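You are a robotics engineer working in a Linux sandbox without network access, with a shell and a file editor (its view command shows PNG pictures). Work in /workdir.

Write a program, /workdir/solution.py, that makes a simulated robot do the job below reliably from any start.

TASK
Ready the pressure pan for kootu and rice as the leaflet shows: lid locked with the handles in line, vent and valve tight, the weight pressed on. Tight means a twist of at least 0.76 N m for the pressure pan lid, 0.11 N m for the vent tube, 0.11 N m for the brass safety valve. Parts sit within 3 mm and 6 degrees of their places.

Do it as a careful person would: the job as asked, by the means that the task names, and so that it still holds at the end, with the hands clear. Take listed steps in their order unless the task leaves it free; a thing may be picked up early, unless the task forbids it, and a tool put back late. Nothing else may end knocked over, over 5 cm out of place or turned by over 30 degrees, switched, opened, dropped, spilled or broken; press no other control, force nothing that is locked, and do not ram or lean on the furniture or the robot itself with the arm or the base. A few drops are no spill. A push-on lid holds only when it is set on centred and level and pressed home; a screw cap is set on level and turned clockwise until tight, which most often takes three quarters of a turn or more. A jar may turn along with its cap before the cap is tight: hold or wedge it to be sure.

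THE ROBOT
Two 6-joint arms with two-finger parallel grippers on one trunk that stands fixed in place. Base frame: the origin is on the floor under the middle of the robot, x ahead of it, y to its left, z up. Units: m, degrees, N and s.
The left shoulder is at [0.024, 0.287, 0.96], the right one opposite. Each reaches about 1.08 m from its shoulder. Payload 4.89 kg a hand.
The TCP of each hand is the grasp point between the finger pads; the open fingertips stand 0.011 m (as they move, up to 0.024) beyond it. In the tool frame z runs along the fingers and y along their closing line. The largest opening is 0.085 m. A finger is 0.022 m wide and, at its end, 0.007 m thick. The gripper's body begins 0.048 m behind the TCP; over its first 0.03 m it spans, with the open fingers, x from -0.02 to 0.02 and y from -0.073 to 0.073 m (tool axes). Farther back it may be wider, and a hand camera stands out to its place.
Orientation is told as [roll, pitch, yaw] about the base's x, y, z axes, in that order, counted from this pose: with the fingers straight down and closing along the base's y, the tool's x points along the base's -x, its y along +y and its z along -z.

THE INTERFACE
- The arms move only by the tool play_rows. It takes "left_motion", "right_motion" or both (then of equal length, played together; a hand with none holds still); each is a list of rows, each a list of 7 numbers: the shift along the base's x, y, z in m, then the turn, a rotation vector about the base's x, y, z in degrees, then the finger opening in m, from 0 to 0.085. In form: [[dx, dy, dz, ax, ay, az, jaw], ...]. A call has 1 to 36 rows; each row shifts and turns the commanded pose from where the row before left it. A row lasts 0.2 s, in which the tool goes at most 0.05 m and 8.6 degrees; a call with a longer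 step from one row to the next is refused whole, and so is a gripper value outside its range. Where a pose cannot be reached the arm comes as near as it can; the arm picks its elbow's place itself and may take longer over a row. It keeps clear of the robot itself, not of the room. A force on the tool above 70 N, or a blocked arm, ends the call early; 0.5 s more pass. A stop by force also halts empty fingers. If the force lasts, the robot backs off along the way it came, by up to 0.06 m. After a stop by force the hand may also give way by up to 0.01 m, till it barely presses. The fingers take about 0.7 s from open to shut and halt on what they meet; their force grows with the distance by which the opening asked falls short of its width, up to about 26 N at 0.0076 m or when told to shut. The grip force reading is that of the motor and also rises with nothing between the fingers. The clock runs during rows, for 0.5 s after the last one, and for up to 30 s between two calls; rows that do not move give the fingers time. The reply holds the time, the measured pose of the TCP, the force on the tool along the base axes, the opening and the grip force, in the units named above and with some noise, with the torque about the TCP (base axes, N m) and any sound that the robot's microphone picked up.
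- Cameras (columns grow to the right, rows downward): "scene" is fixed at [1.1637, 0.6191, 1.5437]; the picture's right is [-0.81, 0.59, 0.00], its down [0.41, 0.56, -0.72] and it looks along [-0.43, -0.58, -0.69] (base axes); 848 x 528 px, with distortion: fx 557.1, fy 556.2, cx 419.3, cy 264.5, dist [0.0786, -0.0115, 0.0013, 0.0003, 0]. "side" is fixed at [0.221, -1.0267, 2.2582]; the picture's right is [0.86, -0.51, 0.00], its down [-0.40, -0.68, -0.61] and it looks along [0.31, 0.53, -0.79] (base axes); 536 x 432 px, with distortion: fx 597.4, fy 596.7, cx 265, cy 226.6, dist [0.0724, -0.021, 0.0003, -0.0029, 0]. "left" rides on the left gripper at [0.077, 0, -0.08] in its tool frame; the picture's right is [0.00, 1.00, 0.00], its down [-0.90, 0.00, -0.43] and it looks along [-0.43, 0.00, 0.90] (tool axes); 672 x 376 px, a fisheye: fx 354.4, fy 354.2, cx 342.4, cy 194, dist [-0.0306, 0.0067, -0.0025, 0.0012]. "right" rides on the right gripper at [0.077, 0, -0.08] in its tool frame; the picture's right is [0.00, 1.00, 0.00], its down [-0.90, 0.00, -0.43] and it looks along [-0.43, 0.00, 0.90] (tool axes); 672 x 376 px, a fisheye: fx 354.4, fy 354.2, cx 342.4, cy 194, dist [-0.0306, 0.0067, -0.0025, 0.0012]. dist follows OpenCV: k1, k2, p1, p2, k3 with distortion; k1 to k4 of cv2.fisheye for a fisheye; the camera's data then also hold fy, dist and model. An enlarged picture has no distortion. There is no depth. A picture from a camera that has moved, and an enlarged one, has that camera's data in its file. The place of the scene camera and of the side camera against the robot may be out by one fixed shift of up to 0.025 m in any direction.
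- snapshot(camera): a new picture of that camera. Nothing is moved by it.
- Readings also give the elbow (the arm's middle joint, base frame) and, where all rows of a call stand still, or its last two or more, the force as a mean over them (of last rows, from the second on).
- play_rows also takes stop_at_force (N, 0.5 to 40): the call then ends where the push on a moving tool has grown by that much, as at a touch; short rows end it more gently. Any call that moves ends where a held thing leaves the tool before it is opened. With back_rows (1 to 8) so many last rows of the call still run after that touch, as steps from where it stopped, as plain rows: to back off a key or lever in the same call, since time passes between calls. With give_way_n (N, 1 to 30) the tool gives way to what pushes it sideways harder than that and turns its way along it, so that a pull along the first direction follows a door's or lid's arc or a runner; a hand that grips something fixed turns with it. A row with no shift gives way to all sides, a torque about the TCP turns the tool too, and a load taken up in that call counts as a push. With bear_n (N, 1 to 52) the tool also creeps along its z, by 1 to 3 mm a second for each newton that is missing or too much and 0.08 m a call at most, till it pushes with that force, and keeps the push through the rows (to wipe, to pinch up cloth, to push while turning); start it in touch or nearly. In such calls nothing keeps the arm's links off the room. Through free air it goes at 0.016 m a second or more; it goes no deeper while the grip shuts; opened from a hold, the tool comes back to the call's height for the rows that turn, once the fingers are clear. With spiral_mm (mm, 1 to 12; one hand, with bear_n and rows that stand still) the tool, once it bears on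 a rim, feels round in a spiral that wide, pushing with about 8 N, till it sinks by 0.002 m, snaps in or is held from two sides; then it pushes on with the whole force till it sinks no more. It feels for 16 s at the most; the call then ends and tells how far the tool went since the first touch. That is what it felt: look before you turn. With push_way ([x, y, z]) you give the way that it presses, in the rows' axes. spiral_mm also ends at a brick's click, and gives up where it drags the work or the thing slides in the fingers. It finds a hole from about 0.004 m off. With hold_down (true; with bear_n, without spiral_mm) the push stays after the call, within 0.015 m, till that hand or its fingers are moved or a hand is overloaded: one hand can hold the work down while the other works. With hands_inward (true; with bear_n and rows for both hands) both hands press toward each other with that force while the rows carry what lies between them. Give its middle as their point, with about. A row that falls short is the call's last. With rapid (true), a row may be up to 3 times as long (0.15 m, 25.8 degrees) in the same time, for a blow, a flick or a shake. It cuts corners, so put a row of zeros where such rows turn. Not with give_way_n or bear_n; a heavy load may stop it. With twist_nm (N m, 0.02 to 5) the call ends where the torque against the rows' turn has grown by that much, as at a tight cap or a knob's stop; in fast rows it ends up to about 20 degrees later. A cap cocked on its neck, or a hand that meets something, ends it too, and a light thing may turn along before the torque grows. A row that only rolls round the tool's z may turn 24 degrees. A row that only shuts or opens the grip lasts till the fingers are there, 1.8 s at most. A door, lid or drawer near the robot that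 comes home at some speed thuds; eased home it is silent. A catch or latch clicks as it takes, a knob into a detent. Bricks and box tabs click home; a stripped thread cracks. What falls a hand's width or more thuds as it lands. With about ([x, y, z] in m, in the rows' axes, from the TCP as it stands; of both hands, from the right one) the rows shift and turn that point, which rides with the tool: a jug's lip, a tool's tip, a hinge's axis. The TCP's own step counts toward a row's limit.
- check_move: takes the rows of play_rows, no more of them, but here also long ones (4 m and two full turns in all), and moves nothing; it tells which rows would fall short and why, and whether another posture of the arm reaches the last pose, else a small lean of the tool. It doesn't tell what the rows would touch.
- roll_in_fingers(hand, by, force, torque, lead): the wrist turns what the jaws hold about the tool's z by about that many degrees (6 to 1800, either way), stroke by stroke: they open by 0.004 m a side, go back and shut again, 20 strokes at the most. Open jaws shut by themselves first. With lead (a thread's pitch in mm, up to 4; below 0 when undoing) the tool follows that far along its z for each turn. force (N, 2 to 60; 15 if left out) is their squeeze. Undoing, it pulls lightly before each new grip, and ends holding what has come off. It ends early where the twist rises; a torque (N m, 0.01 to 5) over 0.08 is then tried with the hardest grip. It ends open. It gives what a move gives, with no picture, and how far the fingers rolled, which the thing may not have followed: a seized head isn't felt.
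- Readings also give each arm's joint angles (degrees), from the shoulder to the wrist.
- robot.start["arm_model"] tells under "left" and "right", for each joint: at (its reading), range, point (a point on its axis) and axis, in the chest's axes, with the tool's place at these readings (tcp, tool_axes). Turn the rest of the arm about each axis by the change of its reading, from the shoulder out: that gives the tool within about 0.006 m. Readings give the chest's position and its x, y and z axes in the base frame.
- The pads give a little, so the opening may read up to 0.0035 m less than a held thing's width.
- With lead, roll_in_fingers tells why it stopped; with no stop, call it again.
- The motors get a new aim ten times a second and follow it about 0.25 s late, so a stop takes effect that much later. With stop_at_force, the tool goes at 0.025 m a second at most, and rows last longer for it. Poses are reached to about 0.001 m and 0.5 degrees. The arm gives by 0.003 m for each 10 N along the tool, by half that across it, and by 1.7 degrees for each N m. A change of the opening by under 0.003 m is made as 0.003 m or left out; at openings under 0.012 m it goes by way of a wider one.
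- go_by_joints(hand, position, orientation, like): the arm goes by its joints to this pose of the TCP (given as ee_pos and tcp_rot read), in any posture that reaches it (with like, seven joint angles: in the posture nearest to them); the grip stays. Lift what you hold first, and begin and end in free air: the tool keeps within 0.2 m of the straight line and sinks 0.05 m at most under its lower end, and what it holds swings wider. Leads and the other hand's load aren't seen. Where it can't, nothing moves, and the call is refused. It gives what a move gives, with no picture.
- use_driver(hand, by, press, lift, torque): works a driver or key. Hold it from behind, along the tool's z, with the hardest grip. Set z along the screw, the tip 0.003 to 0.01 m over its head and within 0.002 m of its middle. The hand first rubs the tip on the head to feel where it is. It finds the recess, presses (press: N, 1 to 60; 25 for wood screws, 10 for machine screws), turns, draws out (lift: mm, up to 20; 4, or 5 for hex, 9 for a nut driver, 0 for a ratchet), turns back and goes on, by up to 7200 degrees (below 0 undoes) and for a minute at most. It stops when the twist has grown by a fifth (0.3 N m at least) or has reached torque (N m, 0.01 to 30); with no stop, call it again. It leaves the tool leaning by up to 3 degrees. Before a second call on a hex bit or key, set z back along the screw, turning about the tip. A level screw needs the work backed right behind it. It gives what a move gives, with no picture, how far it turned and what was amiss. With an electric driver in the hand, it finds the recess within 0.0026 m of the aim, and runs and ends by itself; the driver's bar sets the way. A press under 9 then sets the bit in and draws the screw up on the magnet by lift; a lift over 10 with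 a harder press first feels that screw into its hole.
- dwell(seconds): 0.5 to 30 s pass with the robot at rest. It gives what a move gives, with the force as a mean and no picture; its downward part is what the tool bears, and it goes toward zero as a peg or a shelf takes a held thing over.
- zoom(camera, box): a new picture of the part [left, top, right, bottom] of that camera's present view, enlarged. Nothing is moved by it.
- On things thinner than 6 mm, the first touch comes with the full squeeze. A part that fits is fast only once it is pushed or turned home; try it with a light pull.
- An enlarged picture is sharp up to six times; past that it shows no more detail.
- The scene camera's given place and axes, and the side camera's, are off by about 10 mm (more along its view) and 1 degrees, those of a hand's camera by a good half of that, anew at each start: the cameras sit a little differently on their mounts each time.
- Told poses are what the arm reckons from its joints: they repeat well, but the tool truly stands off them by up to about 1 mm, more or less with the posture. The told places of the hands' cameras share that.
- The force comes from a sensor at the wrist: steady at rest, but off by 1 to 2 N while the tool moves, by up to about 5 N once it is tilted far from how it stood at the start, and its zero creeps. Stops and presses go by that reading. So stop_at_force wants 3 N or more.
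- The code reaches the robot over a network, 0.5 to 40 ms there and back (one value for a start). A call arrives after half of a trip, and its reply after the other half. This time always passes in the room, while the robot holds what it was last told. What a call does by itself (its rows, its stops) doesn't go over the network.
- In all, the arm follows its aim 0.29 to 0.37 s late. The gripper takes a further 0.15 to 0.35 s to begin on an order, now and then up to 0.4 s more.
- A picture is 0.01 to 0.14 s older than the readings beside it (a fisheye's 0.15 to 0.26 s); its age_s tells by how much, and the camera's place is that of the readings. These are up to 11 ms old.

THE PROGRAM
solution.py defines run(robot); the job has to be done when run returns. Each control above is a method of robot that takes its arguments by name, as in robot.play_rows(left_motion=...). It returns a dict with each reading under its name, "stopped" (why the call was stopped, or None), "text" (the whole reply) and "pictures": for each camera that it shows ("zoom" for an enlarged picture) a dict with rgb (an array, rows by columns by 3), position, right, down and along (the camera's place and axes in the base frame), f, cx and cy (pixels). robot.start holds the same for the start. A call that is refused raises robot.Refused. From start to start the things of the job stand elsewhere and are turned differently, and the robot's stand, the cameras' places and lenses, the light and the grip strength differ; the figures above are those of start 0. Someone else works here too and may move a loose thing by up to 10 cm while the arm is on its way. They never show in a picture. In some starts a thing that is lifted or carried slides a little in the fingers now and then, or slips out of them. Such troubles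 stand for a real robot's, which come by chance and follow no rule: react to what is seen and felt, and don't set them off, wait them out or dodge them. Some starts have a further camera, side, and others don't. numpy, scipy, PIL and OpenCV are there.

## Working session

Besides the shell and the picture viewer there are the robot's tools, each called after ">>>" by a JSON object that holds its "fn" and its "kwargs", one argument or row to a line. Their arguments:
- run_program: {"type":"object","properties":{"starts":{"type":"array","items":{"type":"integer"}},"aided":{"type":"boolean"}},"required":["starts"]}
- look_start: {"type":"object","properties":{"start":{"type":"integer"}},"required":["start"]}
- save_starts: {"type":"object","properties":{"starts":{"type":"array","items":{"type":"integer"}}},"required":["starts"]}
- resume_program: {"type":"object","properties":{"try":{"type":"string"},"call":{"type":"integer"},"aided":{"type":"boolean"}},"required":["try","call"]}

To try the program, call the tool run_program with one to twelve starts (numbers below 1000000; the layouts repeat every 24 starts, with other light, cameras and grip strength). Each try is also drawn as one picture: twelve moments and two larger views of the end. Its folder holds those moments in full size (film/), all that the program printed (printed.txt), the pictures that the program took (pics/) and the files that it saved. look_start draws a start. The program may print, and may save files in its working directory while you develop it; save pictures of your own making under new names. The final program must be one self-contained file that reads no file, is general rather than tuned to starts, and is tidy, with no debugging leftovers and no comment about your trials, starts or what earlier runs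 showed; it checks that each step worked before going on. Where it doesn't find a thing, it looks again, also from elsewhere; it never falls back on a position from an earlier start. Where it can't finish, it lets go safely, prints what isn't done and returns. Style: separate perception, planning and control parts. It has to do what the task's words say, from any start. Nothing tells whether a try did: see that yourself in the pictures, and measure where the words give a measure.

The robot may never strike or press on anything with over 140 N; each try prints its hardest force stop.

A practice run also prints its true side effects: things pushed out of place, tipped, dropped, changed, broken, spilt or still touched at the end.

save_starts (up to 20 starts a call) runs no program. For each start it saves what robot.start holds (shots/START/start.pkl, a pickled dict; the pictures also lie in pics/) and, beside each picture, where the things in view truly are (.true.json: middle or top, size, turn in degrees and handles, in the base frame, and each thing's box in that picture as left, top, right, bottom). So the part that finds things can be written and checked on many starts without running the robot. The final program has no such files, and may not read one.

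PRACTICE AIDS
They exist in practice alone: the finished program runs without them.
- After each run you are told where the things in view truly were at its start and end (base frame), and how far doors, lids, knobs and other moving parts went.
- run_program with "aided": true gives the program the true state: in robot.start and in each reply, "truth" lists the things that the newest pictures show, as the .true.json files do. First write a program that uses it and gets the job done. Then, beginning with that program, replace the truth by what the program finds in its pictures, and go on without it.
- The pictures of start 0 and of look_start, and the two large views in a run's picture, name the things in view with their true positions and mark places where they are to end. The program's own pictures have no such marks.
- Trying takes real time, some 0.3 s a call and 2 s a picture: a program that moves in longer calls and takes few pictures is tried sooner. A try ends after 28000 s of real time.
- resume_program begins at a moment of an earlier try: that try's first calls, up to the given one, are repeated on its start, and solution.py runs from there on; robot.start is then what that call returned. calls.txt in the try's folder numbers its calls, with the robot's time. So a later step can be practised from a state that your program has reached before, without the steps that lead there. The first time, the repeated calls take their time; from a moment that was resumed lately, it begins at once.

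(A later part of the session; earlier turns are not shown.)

```bash
cd /workdir && cat src/1_geometry.py src/2_shapes.py
```

```text
"""Ready the pressure pan as its leaflet shows.

The trivet, the rice pan, the cabbage pan and the cover go in; the lid is set on and turned home;
then come the red washer, the vent tube, the black washer, the safety valve and the weight.

Parts of this file: geometry, the shapes of the things, perception, planning, control, the job.
Units: m, degrees, N, s.
"""
from functools import cached_property

import cv2
import numpy as np
from scipy.optimize import least_squares
from scipy.spatial.transform import Rotation


class Trouble(Exception):
    """A step did not come out as it should."""


# ======================================================================================
# Geometry
# ======================================================================================

UP = np.array([0.0, 0.0, 1.0])
FINGERS_DOWN = np.diag([-1.0, 1.0, -1.0])


def vec(*values):
    return np.array(values, float)


def norm(v):
    return np.linalg.norm(v, axis=-1)


def unit(v):
    return v / (np.linalg.norm(v, axis=-1, keepdims=True) + 1e-12)


def turn(rotation_vector):
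    return Rotation.from_rotvec(rotation_vector, degrees=True).as_matrix()


def turn_vector(matrix):
    return Rotation.from_matrix(matrix).as_rotvec(degrees=True)


def turn_z(angle):
    return turn([0, 0, angle])


def wrap(angle, period=360.0):
    return (angle + period / 2) % period - period / 2


def swing(direction):
    """The rotation vector of the least turn that takes UP to a direction."""
    axis = np.cross(UP, direction)
    return unit(axis) * np.degrees(np.arctan2(norm(axis), direction[2]))


class Pose:
    """A place p and axes R (as columns)."""

    def __init__(self, p, R=None):
        self.p = np.array(p, float)
        self.R = np.eye(3) if R is None else R

    def __matmul__(self, other):
        if isinstance(other, Pose):
            return Pose(self.p + self.R @ other.p, self.R @ other.R)
        return self.p + np.asarray(other, float) @ self.R.T

    def inverse(self):
        return Pose(-self.R.T @ self.p, self.R.T)

    def shifted(self, shift):
        return Pose(self.p + shift, self.R)

    def raised(self, height):
        return self.shifted(UP * height)

    def at_height(self, z):
        return self.raised(z - self.p[2])

    def turned(self, matrix, about):
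        return Pose(about + matrix @ (self.p - about), matrix @ self.R)

    @property
    def yaw(self):
        level = turn(-swing(self.R[:, 2])) @ self.R
        return np.degrees(np.arctan2(level[1, 0], level[0, 0]))

    @property
    def tilt(self):
        return norm(swing(self.R[:, 2]))


def level_pose(p, yaw=0.0):
    return Pose(p, turn_z(yaw))


def hand_pose(p, yaw=0.0, slant=0.0):
    """A tool pose with the fingers down, then slanted forward and turned about the vertical."""
    return Pose(p, turn_z(yaw) @ turn([0, -slant, 0]) @ FINGERS_DOWN)


def apart(a, b):
    """The level distance between two poses."""
    return norm((a.p - b.p)[:2])


def fingertip(opening):
    """How far the fingertips stand beyond the TCP; they swing on links of 57.5 mm."""
    return np.sqrt(0.0575 ** 2 - (opening / 2 - 0.0057) ** 2) - 0.0334


def grid(*axes):
    return np.stack(np.meshgrid(*axes, indexing="ij"), -1).reshape(-1, len(axes))


def span(half, step):
    count = int(round(half / step))
    return np.arange(-count, count + 1) * step


# ======================================================================================
# The shapes of the things: each in its own frame, z up from its foot, x along its handle
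# ======================================================================================

TABLE_Z = 0.740
TRAY_Z = 0.744


class Ring:
    """A level circular edge; `side` keeps only the half near (1) or far from (-1) the eye."""

    def __init__(self, radius, z, x=0.0, y=0.0, side=0, count=None):
        self.radius, self.middle, self.side = radius, vec(x, y, z), side
        self.round = x == 0 and y == 0 and side == 0
        count = count or int(np.clip(radius * 4000, 16, 120))
        angles = (np.arange(count) + 0.5) * 2 * np.pi / count
        self.outward = np.c_[np.cos(angles), np.sin(angles), np.zeros(count)]

    def samples(self, eye):
        outward = self.outward[self.side * (self.outward @ (eye - self.middle) - self.radius) >= 0]
        return self.middle + self.radius * outward, np.cross(UP, outward)


class Flanks:
    """The two outlines of an upright cylinder."""

    round = False

    def __init__(self, radius, low, high, x=0.0):
        self.radius, self.x = radius, x
        self.heights = np.linspace(low, high, max(4, int((high - low) / 0.0015)))

    def samples(self, eye):
        bearing = np.arctan2(eye[1], eye[0] - self.x)
        spread = np.arccos(min(1.0, self.radius / np.hypot(eye[0] - self.x, eye[1])))
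        points = np.array([[self.x + self.radius * np.cos(a), self.radius * np.sin(a), z]
                           for a in (bearing - spread, bearing + spread) for z in self.heights])
        return points, np.tile(UP, (len(points), 1))


class Line:
    """Straight edges through a row of corners."""

    round = False

    def __init__(self, corners, spacing=0.004):
        corners = np.array(corners, float)
        points, tangents = [], []
        for a, b in zip(corners[:-1], corners[1:]):
            count = max(2, int(norm(b - a) / spacing))
            points += [a + (b - a) * (k + 1) / (count + 1) for k in range(count)]
            tangents += [unit(b - a)] * count
        self.fixed = np.array(points), np.array(tangents)

    def samples(self, eye):
        return self.fixed


def polar(radius, angle, z):
    return turn_z(angle) @ vec(radius, 0, z)


def circlet(radius, z, count=8):
    return np.array([polar(radius, 360 * k / count, z) for k in range(count)])


def mirrored(corners):
    return [Line(corners), Line(np.array(corners) * [1, -1, 1])]


class Shape:
    """What a thing looks like.

    edges: its sharp edges; colours: (colour, points) that hold however it is turned about z;
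    marks: the same for points that turn with it; period: the turn after which it looks alike;
    columns: upright cylinders (x, radius, top) that hold it.
    """

    def __init__(self, name, radius, height, edges, colours=(), marks=(), period=0,
                 rest_z=TRAY_Z, pivot_z=None, columns=None):
        self.name, self.radius, self.height, self.edges = name, radius, height, edges
        self.colours = [(colour, np.array(points, float)) for colour, points in colours]
        self.marks = [(colour, np.array(points, float)) for colour, points in marks]
        self.period, self.rest_z = period, rest_z
        self.columns = columns or [(0, radius, height)]
        self.pivot = vec(0, 0, height / 2 if pivot_z is None else pivot_z)

    def samples(self, eye, round_only=False):
        found = [edge.samples(eye) for edge in self.edges if edge.round or not round_only]
        return np.concatenate([f[0] for f in found]), np.concatenate([f[1] for f in found])


def pan_shape():
    z, edges = 0.112, [Ring(0.084, 0.112)]
    for lug in range(0, 360, 60):
        edges += [Line([polar(0.0965, lug + a, z) for a in np.linspace(-15.4, 8.6, 7)]),
                  Line([polar(0.0895, lug + a, z) for a in np.linspace(12, 41, 7)]),
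                  Line([polar(0.0965, lug + 8.6, z), polar(0.0895, lug + 11.4, z)], 0.0012),
                  Line([polar(0.0965, lug - 15.4, z), polar(0.0895, lug - 18.4, z)], 0.0012)]
    handle = [(x, y, 0.106) for x in np.linspace(0.115, 0.215, 6) for y in (-0.009, 0.009)]
    return Shape("pressure pan", 0.097, z, edges, [("plain", circlet(0.087, z, 12))],
                 [("black", handle)], period=360, rest_z=TABLE_Z, pivot_z=z,
                 columns=[(0, 0.097, z)] + [(x, 0.02, 0.108) for x in np.linspace(0.11, 0.215, 6)])


def trivet_shape():
    z, edges = 0.006, [Ring(0.0788, 0.006), Ring(0.0635, 0.006, count=40)]
    for radius, count in ((0.016, 6), (0.033, 12), (0.050, 18)):
        edges += [Ring(0.0036, z, x, y, count=8) for x, y, _ in circlet(radius, z, count)]
    grips = [(x, y, 0.095) for x in (-0.072, 0.072) for y in (-0.006, 0, 0.006)]
    return Shape("trivet", 0.079, 0.100, edges, [("plain", circlet(0.073, z, 12))],
                 [("black", grips)], period=180, pivot_z=z)


def inner_pan_shape(name, colour):
    food = np.vstack([circlet(0.003, 0.031, 3), circlet(0.022, 0.031, 5), circlet(0.045, 0.031)])
    return Shape(name, 0.066, 0.044, [Ring(0.066, 0.0437), Ring(0.0642, 0.044)],
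                 [(colour, food), ("not black", circlet(0.004, 0.025, 5))], pivot_z=0.044)


def stud_edges(boss, stud, top, x=0.0, z=0.0):
    return [Ring(boss, z, x), Flanks(stud, z + 0.003, z + top - 0.002, x),
            Ring(stud - 0.0009, z + top, x)]


VENT_SEAT = vec(0, 0, 0.038)
VALVE_SEAT = vec(-0.050, 0, 0.037)


def lid_shape():
    edges = [Ring(0.101, 0.011)]
    edges += stud_edges(0.012, 0.004, 0.012, VENT_SEAT[0], VENT_SEAT[2])
    edges += stud_edges(0.0135, 0.005, 0.012, VALVE_SEAT[0], VALVE_SEAT[2])
    edges += mirrored([(0.082, 0.024, 0.028), (0.101, 0.024, 0.028), (0.124, 0.018, 0.027),
                       (0.162, 0.0145, 0.025), (0.205, 0.0155, 0.023)])
    handle = [(x, y, 0.028) for x in np.linspace(0.09, 0.21, 6) for y in (-0.009, 0.009)]
    return Shape("lid", 0.101, 0.050, edges, [("plain", circlet(0.088, 0.015, 12))],
                 [("black", handle)], period=360,
                 columns=[(0, 0.101, 0.020), (0, 0.078, 0.038), (0, 0.006, 0.05), (-0.05, 0.006, 0.05)]
                 + [(x, 0.022, 0.032) for x in np.linspace(0.1, 0.215, 6)])


def washer_edges(outer, inner):
    return [Ring(outer, 0.0005, side=1), Ring(outer, 0.0015, side=-1), Ring(inner, 0.0017)]


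def washer_shape(name, colour, outer, inner):
    return Shape(name, outer, 0.002, washer_edges(outer, inner),
                 [(colour, circlet((outer + inner) / 2, 0.002)),
                  ("not " + colour, np.vstack([circlet(outer + 0.004, 0.002), circlet(0, 0.002)]))],
                 rest_z=0.753)


def vent_shape():
    edges = [Ring(0.003, 0.042), Ring(0.0015, 0.042), Flanks(0.00475, 0.015, 0.038),
             Line([polar(0.0097, a, 0.013) for a in range(0, 361, 60)], 0.0012)]
    top = np.vstack([circlet(0.0068, 0.013), circlet(0.002, 0.042, 3)])
    return Shape("vent tube", 0.0098, 0.042, edges,
                 [("steel", top), ("not steel", circlet(0.017, 0.013))], period=60)


PAN = pan_shape()
TRIVET = trivet_shape()
RICE = inner_pan_shape("rice pan", "steel")
CABBAGE = inner_pan_shape("cabbage pan", "green")
COVER = Shape("cover", 0.067, 0.023,
              [Ring(0.067, 0.0065), Ring(0.0086, 0.0222, side=-1), Ring(0.0086, 0.0128, side=1)],
              [("black", circlet(0.004, 0.023, 5)), ("plain", circlet(0.058, 0.007, 12))], pivot_z=0.007)
LID = lid_shape()
RED_WASHER = washer_shape("red washer", "red", 0.011, 0.0046)
BLACK_WASHER = washer_shape("black washer", "black", 0.013, 0.0056)
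VENT = vent_shape()
VALVE = Shape("safety valve", 0.0125, 0.016,
              [Ring(0.003, 0.016, count=32), Ring(0.0122, 0.0125), Ring(0.0122, 0.003, side=1)],
              [("brass", circlet(0.0075, 0.015)), ("not brass", circlet(0.019, 0.012))])
WEIGHT = Shape("weight", 0.0115, 0.046,
               [Ring(0.0112, 0.0449, side=-1), Ring(0.0113, 0.0315, side=1),
                Flanks(0.0115, 0.032, 0.044), Flanks(0.0115, 0.002, 0.024),
                Ring(0.0114, 0.0005, side=1)],
               [("black", np.vstack([circlet(0.007, 0.046), circlet(0, 0.046)])),
                ("not black", circlet(0.019, 0.040))])
VENT_STUD = Shape("vent stud", 0.012, 0.012, stud_edges(0.012, 0.004, 0.012))
VALVE_STUD = Shape("valve stud", 0.0135, 0.012, stud_edges(0.0135, 0.005, 0.012))
SEATS = {VENT_STUD: VENT_SEAT, VALVE_STUD: VALVE_SEAT}
```

```bash
cd /workdir && cat src/3_perception.py
```

```text
# ======================================================================================
# Perception: shapes are found by their colours and edges, then fitted to the edges
# ======================================================================================

def ramp(value, low, high):
    return np.clip((value - low) / (high - low), 0.0, 1.0)


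def told_pose(picture):
    axes = np.column_stack([picture["right"], picture["down"], picture["along"]])
    return Pose(picture["position"], Rotation.from_matrix(axes).as_matrix())


def to_pixels(picture, points):
    """Where points given in a hand camera's own axes lie in its picture."""
    flat = points[..., :2] / np.maximum(points[..., 2:], 1e-4)
    if picture.get("model") == "fisheye":
        radius = norm(flat)[..., None] + 1e-9
        angle = np.arctan(radius)
        flat = flat * angle * np.polyval([*picture["dist"][::-1], 1.0], angle ** 2) / radius
    return flat * [picture["f"], picture.get("fy", picture["f"])] + [picture["cx"], picture["cy"]]


def meets_box(origin, rays, low, high):
    """Which of the stretches from origin to origin + ray pass through a box."""
    rays = np.where(np.abs(rays) < 1e-9, 1e-9, rays)
    a, b = (low - origin) / rays, (high - origin) / rays
    enter, leave = np.minimum(a, b).max(-1), np.maximum(a, b).min(-1)
    return (enter < leave) & (enter < 1) & (leave > 0)


class View:
    """A picture from a hand camera, with the camera's corrected pose and what blocks its sight."""

    DIRECTIONS = 8

    def __init__(self, picture, correction, tool, opening):
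        self.picture, self.tool, self.opening = picture, tool, opening
        self.camera = told_pose(picture) @ correction
        self.size = vec(*picture["rgb"].shape[1::-1])
        self.blocked = np.zeros(picture["rgb"].shape[:2], np.uint8)

    def project(self, points):
        return to_pixels(self.picture, (points - self.camera.p) @ self.camera.R)

    def pixel_size(self, point):
        return norm(point - self.camera.p) / self.picture["f"]

    def block(self, shape, pose):
        """Leave out of later fits the part of the picture that a thing covers."""
        rims = np.vstack([circlet(shape.radius + 0.0007, z, 24) for z in (0, shape.height)])
        pixels = np.clip(self.project(pose @ rims), -5000, 5000).astype(np.int32)
        cv2.fillConvexPoly(self.blocked, cv2.convexHull(pixels), 1)

    def inside(self, pixels):
        return ((pixels > 3) & (pixels < self.size - 4)).all(-1)

    def nearest(self, image, pixels):
        index = np.clip(np.rint(pixels), 0, self.size - 1).astype(int)
        return image[index[..., 1], index[..., 0]]

    def shows(self, points):
        """Which points lie in the picture and are hidden neither by the hand nor by its load."""
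        pixels = self.project(points)
        seen = self.inside(pixels) & (self.nearest(self.blocked, pixels) == 0)
        eye = self.tool.inverse() @ self.camera.p
        rays = (points - self.camera.p) @ self.tool.R
        tip, half = fingertip(self.opening), self.opening / 2
        for side in (vec(1, 1, 1), vec(1, -1, 1)):
            for low, high in (((-0.0118, half - 0.0005, -0.05), (0.0118, half + 0.014, tip + 0.001)),
                              ((-0.02, half, -0.05), (0.02, half + 0.032, tip - 0.037)),
                              ((-0.02, 0, -0.1), (0.02, 0.075, tip - 0.052))):
                seen &= ~meets_box(eye, rays, side * low, side * high)
        return seen

    @cached_property
    def colours(self):
        """For each colour, how surely each pixel has it."""
        rgb = cv2.GaussianBlur(self.picture["rgb"].astype(np.float32), (0, 0), 1.0)
        r, g, b = np.moveaxis(rgb, -1, 0)
        redness, yellowness = (r - g) / (r + g + 12), (g - b) / (g + b + 12)
        plain = ramp(redness, -0.17, -0.07)
        grey = plain * ramp(redness, 0.17, 0.10) * ramp(yellowness, 0.22, 0.13)
        black = grey * ramp(rgb.max(-1), 115, 75)
        return {"plain": plain, "teal": (1 - plain) * ramp(yellowness, 0.3, 0.15), "black": black,
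                "steel": grey * ramp(rgb.max(-1), 55, 90), "red": ramp(redness, 0.17, 0.30),
                "brass": ramp(yellowness, 0.12, 0.28) * ramp(redness, -0.02, 0.03)
                * ramp(redness, 0.28, 0.2),
                "green": ramp(yellowness, 0.1, 0.2) * ramp(redness, 0.06, 0.02),
                "wood": ramp(redness, 0.04, 0.07) * ramp(yellowness, 0.10, 0.15)}

    def colour_match(self, patches, places, rotation):
        """How well a shape's coloured points match the picture at each of many places."""
        match = np.ones(len(places))
        for colour, points in patches:
            pixels = self.project(places[:, None] + points @ rotation.T)
            value = self.nearest(self.colours[colour.split()[-1]], pixels)
            value = 1 - value if colour.startswith("not") else value
            known = self.inside(pixels)
            if len(places) < 200:
                known = self.shows(places[:, None] + points @ rotation.T)
            match *= ((value * known).sum(1) + 0.3) / (known.sum(1) + 0.6)
        return match

    @cached_property
    def gradients(self):
        """The colour gradient's tensor at each pixel, and the strength of a faint true edge."""
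        rgb = cv2.GaussianBlur(self.picture["rgb"].astype(np.float32), (0, 0), 0.9)
        gx, gy = (cv2.Scharr(rgb, cv2.CV_32F, *order) / 32 for order in ((1, 0), (0, 1)))
        tensor = np.dstack([(gx * gx).sum(-1), (gx * gy).sum(-1), (gy * gy).sum(-1)])
        grain = np.sqrt(np.percentile(tensor[::4, ::4, 0] + tensor[::4, ::4, 2], 30))
        return tensor, 2.0 + 1.5 * grain

    def across(self, tensor, nx, ny):
        """The strength of an edge with that normal, in faint edges."""
        xx, xy, yy = tensor[..., 0], tensor[..., 1], tensor[..., 2]
        normal = xx * nx * nx + 2 * xy * nx * ny + yy * ny * ny
        return np.sqrt(np.maximum(normal - 3 * (xx + yy - normal), 0)) / self.gradients[1]

    @cached_property
    def edge_maps(self):
        angles = np.arange(self.DIRECTIONS, dtype=np.float32) * np.pi / self.DIRECTIONS
        strengths = [self.across(self.gradients[0], np.cos(a), np.sin(a)) for a in angles]
        return np.dstack([s / (s + 2) for s in strengths]).astype(np.float32)

    def normals(self, points, tangents):
        along = unit(self.project(points + 1e-4 * tangents) - self.project(points))
        return along[..., ::-1] * [1, -1]

    def edge_match(self, maps, points, tangents):
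        """The mean edge strength under each row of points."""
        pixels, normals = self.project(points), self.normals(points, tangents)
        angle = np.arctan2(normals[..., 1], normals[..., 0])
        direction = np.rint(angle * self.DIRECTIONS / np.pi).astype(int) % self.DIRECTIONS
        index = np.clip(np.rint(pixels), 0, self.size - 1).astype(int)
        return (maps[index[..., 1], index[..., 0], direction] * self.inside(pixels)).mean(-1)

    def soft_edge_maps(self, blur):
        return cv2.GaussianBlur(self.edge_maps, (0, 0), max(0.6, blur))

    def outline(self, shape, pose):
        """The shape's edge points that this picture shows, and their tangents."""
        points, tangents = shape.samples(pose.inverse() @ self.camera.p)
        points, tangents = pose @ points, tangents @ pose.R.T
        seen = self.shows(points)
        return points[seen], tangents[seen], seen.mean()

    def edge_offsets(self, points, tangents, reach):
        """For each point: its normal, the way to the edge near it (pixels), that edge's strength."""
        normals = self.normals(points, tangents)
        steps = span(2.5 * reach + 1, 0.5)
        probe = (self.project(points)[:, None] + steps[:, None] * normals[:, None]).astype(np.float32)
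        tensor = cv2.remap(self.gradients[0], probe[..., 0], probe[..., 1], cv2.INTER_LINEAR)
        strength = self.across(tensor, normals[:, :1], normals[:, 1:])
        before, here, after = strength[:, :-4], strength[:, 2:-2], strength[:, 4:]
        peak = (here >= strength[:, 1:-3]) & (here >= strength[:, 3:-1])
        merit = peak * here / (here + 3) * np.exp(-0.5 * (steps[2:-2] / reach) ** 2)
        best = np.arange(len(points)), merit.argmax(1)
        bend = np.minimum(before[best] - 2 * here[best] + after[best], -1e-3)
        fine = np.clip(0.5 * (before[best] - after[best]) / bend, -0.6, 0.6)
        return normals, steps[2:-2][best[1]] + fine, here[best] * peak[best]


class Fit:
    """A shape's pose as fitted, with the share of its edges and colours that the pictures bear out."""

    def __init__(self, shape, pose, views):
        self.pose, hits, shown = pose, [np.zeros(1)], []
        for view in views:
            points, tangents, share = view.outline(shape, pose)
            shown.append(share)
            if len(points):
                slack = 0.9 + 0.00012 / view.pixel_size(pose.p)
                _, offsets, strength = view.edge_offsets(points, tangents, slack)
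                hits.append((np.abs(offsets) < slack) * ramp(strength, 0.5, 1.3))
        self.edges = np.concatenate(hits).mean() * ramp(max(shown), 0.1, 0.3)
        self.colours = max(view.colour_match(shape.colours + shape.marks, pose.p[None], pose.R)[0]
                           for view in views)
        self.merit = self.edges * np.sqrt(self.colours)
        self.good = self.edges > 0.25 and self.colours > 0.02


# How far a fit may stray from its guess: shifts along x, y, z and turns about them
RESTING = (0.01, 0.01, 0.0003, 0.1, 0.1, 10)
UPRIGHT = (0.01, 0.01, 0.003, 0.2, 0.2, 10)
LOOSE = (0.01, 0.01, 0.006, 6, 6, 10)
ASKEW = (0.02, 0.02, 0.012, 1, 1, 10)         # while the camera's place on its mount is not known
HELD = (0.005, 0.0003, 0.003, 1.5, 6, 1)      # in the tool's axes


def refine(views, shape, pose, freedom=RESTING, first_reach=3.0, frame=None):
    """Move a shape from a near guess onto the edges in the views."""
    frame = frame or Pose(pose @ shape.pivot)
    spread = vec(*freedom[:5], freedom[5] if shape.period else 0.01)
    guess, pivot, state = frame.inverse() @ pose, frame.p, np.zeros(6)
    for reach in np.geomspace(first_reach, 1.0, 7):
        stiffness, pull = np.diag(spread ** -2), -state / spread ** 2
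        for view in views:
            points, tangents, _ = view.outline(shape, pose)
            if len(points) < 8:
                continue
            normals, offsets, strength = view.edge_offsets(points, tangents, reach)
            pixels = view.project(points)
            slope = np.stack([((view.project(points + 1e-5 * axis) - pixels) * normals).sum(1) / 1e-5
                              for axis in frame.R.T], 1)
            levers = frame.inverse() @ points - state[:3]
            jacobian = np.hstack([slope, np.radians(np.cross(levers, slope))])
            noise = 0.3 + 0.00005 / view.pixel_size(pivot)
            weight = strength ** 2 / (strength ** 2 + 1) / (1 + (offsets / (0.7 * reach)) ** 2) ** 2
            weight *= min(1.0, 30 / len(points)) / noise ** 2
            stiffness += jacobian.T @ (jacobian * weight[:, None])
            pull += jacobian.T @ (weight * offsets)
        state = state + np.linalg.solve(stiffness, pull)
        pose = frame @ Pose(state[:3], turn(state[3:])) @ guess
    return Fit(shape, pose, views)


def best_apart(places, scores, distance, count):
    """The indices of the best scores whose places lie apart."""
    scores, chosen = scores.copy(), []
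    while len(chosen) < count and scores.max() > 0:
        chosen.append(scores.argmax())
        scores[norm(places - places[chosen[-1]]) < distance] = 0
    return chosen


def locate(view, shape, guess, within=0.008, yaw_within=0.0, freedom=RESTING, heights=(0.0,)):
    """Find a shape near a guessed pose."""
    pixel = view.pixel_size(guess @ shape.pivot)
    step = max(1.5 * pixel, within / 12)
    maps = view.soft_edge_maps(0.45 * step / pixel)
    shifts = grid(span(within, step), span(within, step), heights)
    yaw_step = min(8.0, np.degrees(1.5 * step / shape.radius))
    tried, scores = [], []
    for yaw in span(min(yaw_within, shape.period / 2), yaw_step):
        pose = guess @ level_pose([0, 0, 0], yaw)
        points, tangents, _ = view.outline(shape, pose)
        if len(points) < 8:
            continue
        every = len(points) // 110 + 1
        edges = view.edge_match(maps, points[::every] + shifts[:, None], tangents[::every])
        colours = view.colour_match(shape.colours + shape.marks, pose.p + shifts, pose.R)
        tried.append(np.c_[shifts, np.full(len(shifts), yaw)])
        scores.append(edges * (0.15 + colours))
    fits = [Fit(shape, guess, [view])]
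    if tried:
        tried = np.vstack(tried)
        scale = [1, 1, 1, step / yaw_step]
        for k in best_apart(tried * scale, np.concatenate(scores), 2.5 * step, 3):
            pose = (guess @ level_pose([0, 0, 0], tried[k, 3])).shifted(tried[k, :3])
            fits.append(refine([view], shape, pose, freedom, max(2.5, step / pixel)))
    return max(fits[1:] or fits, key=lambda fit: fit.merit)


def held_pose(view, shape, guess, pinch):
    """Find a held thing, which may have slid along the pads or swung about the pinched spot."""
    pixel = view.pixel_size(pinch.p)
    maps = view.soft_edge_maps(0.0004 / pixel)
    slides = grid(span(0.009, 0.00075), [0], span(0.009, 0.0015))
    tried, scores = [], []
    for swung in span(24, 6 if shape.height + shape.radius < 0.03 else 1.5):
        pose = guess.turned(turn(swung * pinch.R[:, 1]), pinch.p)
        points, tangents, _ = view.outline(shape, pose)
        if len(points) >= 8:
            every = len(points) // 110 + 1
            shifts = slides @ pinch.R.T
            scores.append(view.edge_match(maps, points[::every] + shifts[:, None], tangents[::every]))
            tried += [pose.shifted(shift) for shift in shifts]
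    starts = [guess]
    if tried:
        places = np.array([np.r_[pose.p, 0.02 * pose.R[:, 2]] for pose in tried])
        starts += [tried[k] for k in best_apart(places, np.concatenate(scores), 0.003, 4)]
    fits = [refine([view], shape, pose, HELD, max(2.5, 0.0007 / pixel), pinch) for pose in starts]
    return max(fits, key=lambda fit: fit.edges - 8 * norm(fit.pose.p - guess.p))


def candidates(view, shape, z, count=3):
    """The likeliest level poses of a shape that rests at height z anywhere in a wide view."""
    step = 0.004 if shape.radius > 0.03 else 0.0025
    ahead = view.camera.R[:, 2]
    middle = view.camera.p + ahead * (z - view.camera.p[2]) / min(ahead[2], -0.3)
    places = grid(middle[0] + span(0.27, step), middle[1] + span(0.36, step), [z])
    places = places[view.shows(places + shape.pivot)]
    if not len(places):
        return []
    colours = view.colour_match(shape.colours, places, np.eye(3))
    likely = np.argsort(-colours)[:9000 if shape.radius > 0.03 else 600]
    places, scores = places[likely], colours[likely]
    if shape.radius > 0.03:
        points, tangents = shape.samples(UP, round_only=True)
        maps = view.soft_edge_maps(0.45 * step / view.pixel_size(middle))
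        scores = scores * view.edge_match(maps, places[:, None] + points[::3], tangents[::3])
    fits = [locate(view, shape, Pose(places[k]), step, 180, UPRIGHT)
            for k in best_apart(places, scores, min(0.03, 1.5 * shape.radius), count)]
    return sorted(fits, key=lambda fit: -fit.merit)


def calibrate(sightings, shape):
    """The camera's true pose against its told one, from views of one resting thing.

    Gives the correction, the thing's pose and the misfit of the worst view (m).
    """
    matches = []
    for view, fit in sightings:
        points, tangents, _ = view.outline(shape, fit.pose)
        normals, offsets, strength = view.edge_offsets(points, tangents, 1.2)
        sure = (strength > 1) & (np.abs(offsets) < 2)
        pixels = view.project(points) + normals * offsets[:, None]
        matches.append((view, told_pose(view.picture), fit.pose.inverse() @ points[sure],
                        pixels[sure], normals[sure] * view.pixel_size(fit.pose.p)))
    first = sightings[0][1].pose

    def unpack(x):
        return (Pose(x[:3], turn(x[3:6])),
                level_pose(first.at_height(shape.rest_z).p + x[6:9], first.yaw + x[9]))

    def misfits(x):
        correction, pose = unpack(x)
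        return [((to_pixels(view.picture, (told @ correction).inverse() @ (pose @ points)) - pixels)
                 * normals).sum(1) for view, told, points, pixels, normals in matches]

    spread = vec(*[0.006] * 3, *[0.7] * 3, 0.02, 0.02, 0.0005, 3 if shape.period else 0.01)
    solved = least_squares(lambda x: np.concatenate(
        [m / (1e-4 * np.sqrt(len(m) / 6)) for m in misfits(x * spread)] + [x]), np.zeros(10))
    worst = max(np.sqrt(np.mean(m ** 2)) for m in misfits(solved.x * spread))
    return (*unpack(solved.x * spread), worst)


def table_map(view, places):
    """For places at the table's height: whether the view shows them, shows wood, shows a tray."""
    pixels, seen = view.project(places), view.shows(places)
    return (seen, seen & (view.nearest(view.colours["wood"], pixels) > 0.5),
            seen & (view.nearest(view.colours["teal"], pixels) > 0.5))
```

```bash
cd /workdir && cat src/4_planning.py src/5_control.py
```

```text
# ======================================================================================
# Planning: reach, grips, routes and where the pan has to stand
# ======================================================================================

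ARM_BASES = {"left": vec(0.06, 0.42), "right": vec(0.06, -0.42)}
CAMERA_PLACE = vec(0.077, 0, -0.08)
YAW_LIMIT = 122
LID_FOOT = 0.105                  # the height of the closed lid's foot above the pan's


def spare_reach(side, p):
    """How much farther out an upright hand could go at that height."""
    stretch = np.sqrt(max(0.817 ** 2 - (p[2] - 0.718) ** 2, 0)) + 0.1
    return np.hypot(stretch, 0.134) - norm(p[:2] - ARM_BASES[side])


def within_reach(side, pose, spare=0.006):
    """The pose, drawn in toward the shoulder as far as an upright hand needs."""
    short = max(0.0, spare - spare_reach(side, pose.p))
    return pose.shifted(np.r_[unit(ARM_BASES[side] - pose.p[:2]) * short, 0])


def upright(tool):
    """A tool pose with its axes swapped so that z points up and the yaw is the hand's."""
    return Pose(tool.p, tool.R @ FINGERS_DOWN)


def viewing_pose(target, distance, yaw=0.0, slant=0.0, ahead=17.0, aside=0.0):
    """The tool pose whose camera sees the target so many degrees off the fingers' direction."""
    pose = hand_pose([0, 0, 0], yaw, slant)
    sight = turn([aside, -ahead, 0]) @ UP
    return pose.shifted(target - pose @ (CAMERA_PLACE + distance * sight))


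class Grip:
    """How a thing is held: the fingertips' place and the hand's yaw in the thing's frame."""

    def __init__(self, tips, width, opening, release, hover, yaw=0.0):
        self.tool = hand_pose(vec(*tips) + UP * fingertip(width), yaw)
        self.pinch = Pose(UP * (fingertip(width) - 0.006))      # in the tool's axes
        self.width, self.opening, self.release, self.hover = width, opening, release, hover


WALL_GRIP = Grip((0, -0.0645, 0.0315), 0.0038, 0.022, 0.0125, 0.030)
GRIPS = {TRIVET: Grip((-0.0645, 0, 0.086), 0.0221, 0.040, 0.031, 0.030),
         RICE: WALL_GRIP,
         CABBAGE: WALL_GRIP,
         COVER: Grip((0, 0, 0.0115), 0.0174, 0.036, 0.030, 0.030),
         LID: Grip((-0.0255, 0, 0.0390), 0.0582, 0.075, 0.072, 0.028, yaw=90),
         RED_WASHER: Grip((0, 0, -0.004), 0.0221, 0.036, 0.032, 0.022),
         BLACK_WASHER: Grip((0, 0, -0.004), 0.0259, 0.040, 0.036, 0.022),
         VENT: Grip((0, 0, 0.002), 0.0189, 0.034, 0.028, 0.048),
         VALVE: Grip((0, 0, 0.0025), 0.0250, 0.040, 0.034, 0.026),
         WEIGHT: Grip((0, 0, 0.028), 0.0221, 0.038, 0.036, 0.030)}
LID_HANDLE_GRIP = Grip((0.094, 0, 0.017), 0.0499, 0.062, 0.064, 0.035, yaw=180)
PAN_HANDLE_WIDTH = 0.0317
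PAN_HANDLE_TOOL = hand_pose((0.207, 0, 0.087), 180, 70) @ Pose(-UP * fingertip(PAN_HANDLE_WIDTH))


def hand_hull(opening):
    """Points on the underside of the fingers, knuckles, body and camera, in the tool's axes."""
    tip, half = fingertip(opening), opening / 2

    def both(*ys):
        return np.r_[ys, np.negative(ys)]

    return np.vstack([grid(both(0.011), both(half, half + 0.014), [tip]),
                      grid(span(0.02, 0.02), both(0, half + 0.015, half + 0.03), [tip - 0.040]),
                      grid(span(0.04, 0.02), span(0.06, 0.02), [tip - 0.066]),
                      grid([0.06, 0.08, 0.1], span(0.04, 0.02), [-0.060])])


def columns(shape, pose):
    """A thing as upright cylinders: rows of x, y, radius and top."""
    return np.array([[*(pose @ vec(x, 0, 0))[:2], radius, pose.p[2] + top]
                     for x, radius, top in shape.columns])


def underside(shape):
    return np.vstack([circlet(radius * share, 0, max(6, int(300 * radius * share))) + [x, 0, 0]
                      for x, radius, _ in shape.columns for share in (0.5, 1.0)])


def headroom(points, obstacles, margin):
    """How far the points could sink before one comes within the margin of an obstacle."""
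    near = norm(points[:, None, :2] - obstacles[:, :2]) < obstacles[:, 2] + margin
    return np.where(near, points[:, 2:] - obstacles[:, 3], 1.0).min(initial=1.0)


def clear_above(pose, hull, obstacles):
    return pose.raised(max(0.0, 0.012 - headroom(pose @ hull, obstacles, 0.015)))


def best_turn(side, shape, pose, obstacles):
    """Among the poses in which a thing looks alike, the one whose grip suits the hand best."""
    grip, step = GRIPS[shape], shape.period or 15
    hull = hand_hull(grip.opening)

    def cost(option):
        tool = option @ grip.tool
        yaw = abs(upright(tool).yaw)
        tight = sum(headroom(tool @ hull, obstacles, m) < 0.003 for m in (0.002, 0.006, 0.012, 0.02))
        short = max(0.0, 0.02 - spare_reach(side, tool.p + UP * grip.hover))
        return 1e4 * (yaw > YAW_LIMIT) + 150 * tight + 2e4 * short + yaw

    first = pose if shape.period else pose @ level_pose([0, 0, 0], -pose.yaw)
    return min((first @ level_pose([0, 0, 0], a) for a in range(0, 360, step)), key=cost)


def posture(tool, near_yaw=0.0):
    """A tool pose as place, lean and yaw, in which motions are straight."""
    pose = upright(tool)
    return np.r_[pose.p, swing(pose.R[:, 2]), near_yaw + wrap(pose.yaw - near_yaw)]


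def pose_of(state):
    return Pose(state[:3], turn(state[3:6]) @ turn_z(state[6]) @ FINGERS_DOWN)


def route(side, start, yaw, goal, hull, obstacles):
    """Waypoints that lead up, across at a height that clears the obstacles, and down."""
    z = max(start.p[2], goal.p[2])
    ends = posture(start.at_height(z), yaw), posture(goal.at_height(z))
    z = max(clear_above(pose_of(state), hull, obstacles).p[2] for state in np.linspace(*ends, 30))
    return [within_reach(side, end.at_height(z)) for end in (start, goal)
            if z > end.p[2] + 0.002] + [goal]


def path_rows(start, yaw, waypoints, stride, sweep):
    """The steps (shift, turn) along the waypoints, eased in and out on each stretch."""
    rows, here, last = [], posture(start, yaw), start
    for waypoint in waypoints:
        change = posture(waypoint) - here
        length = max(norm(change[:3]) / stride, (norm(change[3:6]) + abs(change[6])) / sweep)
        shares = np.r_[0.5, np.ones(int(length)), 0.5] if length > 0.5 else np.ones(1)
        for share in np.cumsum(shares) / shares.sum():
            pose = pose_of(here + share * change)
            rows.append(np.r_[pose.p - last.p, turn_vector(pose.R @ last.R.T)])
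            last = pose
        here = here + change
    return rows


def work_place(pan, places, seen, wood, tray):
    """The nearest pose of the pan, on the table and off the trays, that both hands reach upright."""
    lane = np.abs(places[:, 1] - pan.p[1]) < 0.11
    edge = np.percentile(places[wood & lane, 0], 0.5)
    best, least = pan, np.inf
    for shift in grid(np.arange(0, -0.33, -0.005), span(0.13, 0.005), [0]):
        pose = pan.shifted(shift)
        near = norm(places[:, :2] - pose.p[:2]) < 0.099
        if pose.p[0] < edge + 0.07 or (tray & near).sum() > 2:
            continue
        short = max(0.010 - spare_reach("left", pose @ vec(VALVE_SEAT[0], 0, 0.21)),
                    0.012 - spare_reach("right", pose @ vec(0, 0, 0.18)), 0.0)
        cost = 20 * short + norm(shift * [1, 1.5, 0])
        if cost < least:
            best, least = pose, cost
    return best


# ======================================================================================
# Control: one hand with its camera
# ======================================================================================

class Hand:
    def __init__(self, robot, side):
        self.robot, self.side = robot, side
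        self.read(robot.start)
        self.jaw = min(self.width, 0.085)
        self.lens = robot.start["pictures"].get(side) or robot.snapshot(camera=side)["pictures"][side]
        self.mount = self.pose.inverse() @ told_pose(self.lens)
        self.correction, self.calibrated = Pose([0, 0, 0]), False
        self.holds, self.load = None, None      # the shape in the fingers, its pose in the tool's axes

    def read(self, reply):
        side = self.side
        angles = Rotation.from_euler("xyz", reply[side + "_tcp_rot"], degrees=True)
        self.pose = Pose(reply[side + "_ee_pos"], angles.as_matrix() @ FINGERS_DOWN)
        self.width = reply[side + "_grip_width"]
        self.force = vec(*reply.get(side + "_mean force", reply[side + "_force"]))
        self.torque = vec(*reply[side + "_wrist_torque"])
        joints = reply[side + "_joint angles"]
        self.wound = (joints[-1] - joints[0]) * (1 if side == "left" else -1)
        return reply

    def call(self, control, **arguments):
        return self.read(getattr(self.robot, control)(**arguments))

    def play(self, rows, **options):
        """Play steps (shift, turn) at the present opening; gives why they were stopped, if so."""
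        rows = [[*map(float, row), float(self.jaw)] for row in rows]
        for first in range(0, len(rows), 36):
            reply = self.call("play_rows", **{self.side + "_motion": rows[first:first + 36]}, **options)
            if reply["stopped"]:
                return reply["stopped"]
        return None

    def rest(self, count=2, **options):
        return self.play(np.zeros((count, 6)), **options)

    def go(self, *waypoints, stride=0.045, sweep=8.0):
        """Move through free air."""
        if self.holds:
            stride = min(stride, 0.03)
        for way in (waypoints, waypoints[-1:]):
            stopped = self.play(path_rows(self.pose, self.wound, way, stride, sweep) + [np.zeros(6)] * 2)
            self.feel_load()
            if stopped or norm(self.pose.p - way[-1].p) < 0.002:
                break
        if stopped or norm(self.pose.p - waypoints[-1].p) > 0.004:
            raise Trouble(f"the {self.side} hand did not get there ({stopped or 'out of reach'})")

    def settle(self, pose):
        """Come down onto a place again till the level miss is slight; the arm ignores tiny steps."""
        for _ in range(4):
            miss = (pose.p - self.pose.p) * [1, 1, 0]
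            if norm(miss) < 0.0003:
                break
            up, down = np.r_[0.8 * miss + UP * 0.003, 0, 0, 0], vec(0, 0, -0.001, 0, 0, 0)
            self.play([up, down, down, down, np.zeros(6)])

    def feel(self, shift, force=4.0, stride=0.005, first=()):
        """Shift slowly; tells whether something was met on the way."""
        count = int(norm(shift) / stride) + 1
        stopped = self.play([*first] + [np.r_[shift / count, 0, 0, 0]] * count, stop_at_force=force)
        self.feel_load()
        return stopped is not None

    def lower_to(self, place, force=4.0, stride=0.005):
        """Sink slowly to a height or to a pose right below; tells whether something was met."""
        if not isinstance(place, Pose):
            return self.feel(UP * (place - self.pose.p[2]), force, stride)
        shift = place.p - self.pose.p
        return self.feel(UP * shift[2], force, stride, [np.r_[shift[:2], 0, 0, 0, 0]])

    def swivel(self, axis_point, angle, sweep=2.0, **options):
        """Turn about the vertical through a point."""
        count = int(abs(angle) / sweep) + 1
        about = [*map(float, (axis_point - self.pose.p)[:2]), 0.0]
        return self.play([vec(0, 0, 0, 0, 0, angle / count)] * count + [np.zeros(6)] * 3,
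                         about=about, **options)

    def twist_about(self, axis_point, free_force):
        """The torque on the tool about the vertical through a point."""
        return (self.torque + np.cross(self.pose.p - axis_point, self.force - free_force))[2]

    def open(self, opening):
        self.jaw, self.holds, self.load = opening, None, None
        self.rest()

    def shut(self, shape, pose, width):
        """Close the fingers on a thing at that pose, and make sure that they hold it."""
        self.jaw = 0.0
        self.rest(3)
        if abs(self.width - width) > min(0.003, 0.6 * width):
            raise Trouble(f"the fingers missed the {shape.name}")
        self.holds, self.load, self.held_width = shape, self.pose.inverse() @ pose, self.width

    def feel_load(self):
        if self.holds and self.width < self.held_width - min(0.005, 0.6 * self.held_width):
            name, self.holds, self.load = self.holds.name, None, None
            raise Trouble(f"the {name} slipped out of the fingers")

    def hull(self):
        points = hand_hull(max(self.width, self.jaw))
        return np.vstack([points, self.load @ underside(self.holds)]) if self.holds else points

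    def look(self, point=None, radius=None):
        """A view from the hand's camera: all of it, or enlarged around a point."""
        if point is None:
            picture = self.robot.snapshot(camera=self.side)["pictures"][self.side]
        else:
            sight = (self.pose @ self.mount @ self.correction).inverse() @ point
            size = vec(*self.lens["rgb"].shape[1::-1])
            half = np.clip(self.lens["f"] * np.arctan2(radius, norm(sight)), 56, size[1] / 2)
            middle = np.clip(to_pixels(self.lens, sight), half, size - half)
            box = [int(round(v)) for v in (*(middle - half), *(middle + half))]
            picture = self.robot.zoom(camera=self.side, box=box)["pictures"]["zoom"]
        return View(picture, self.correction, self.pose, self.width)
```

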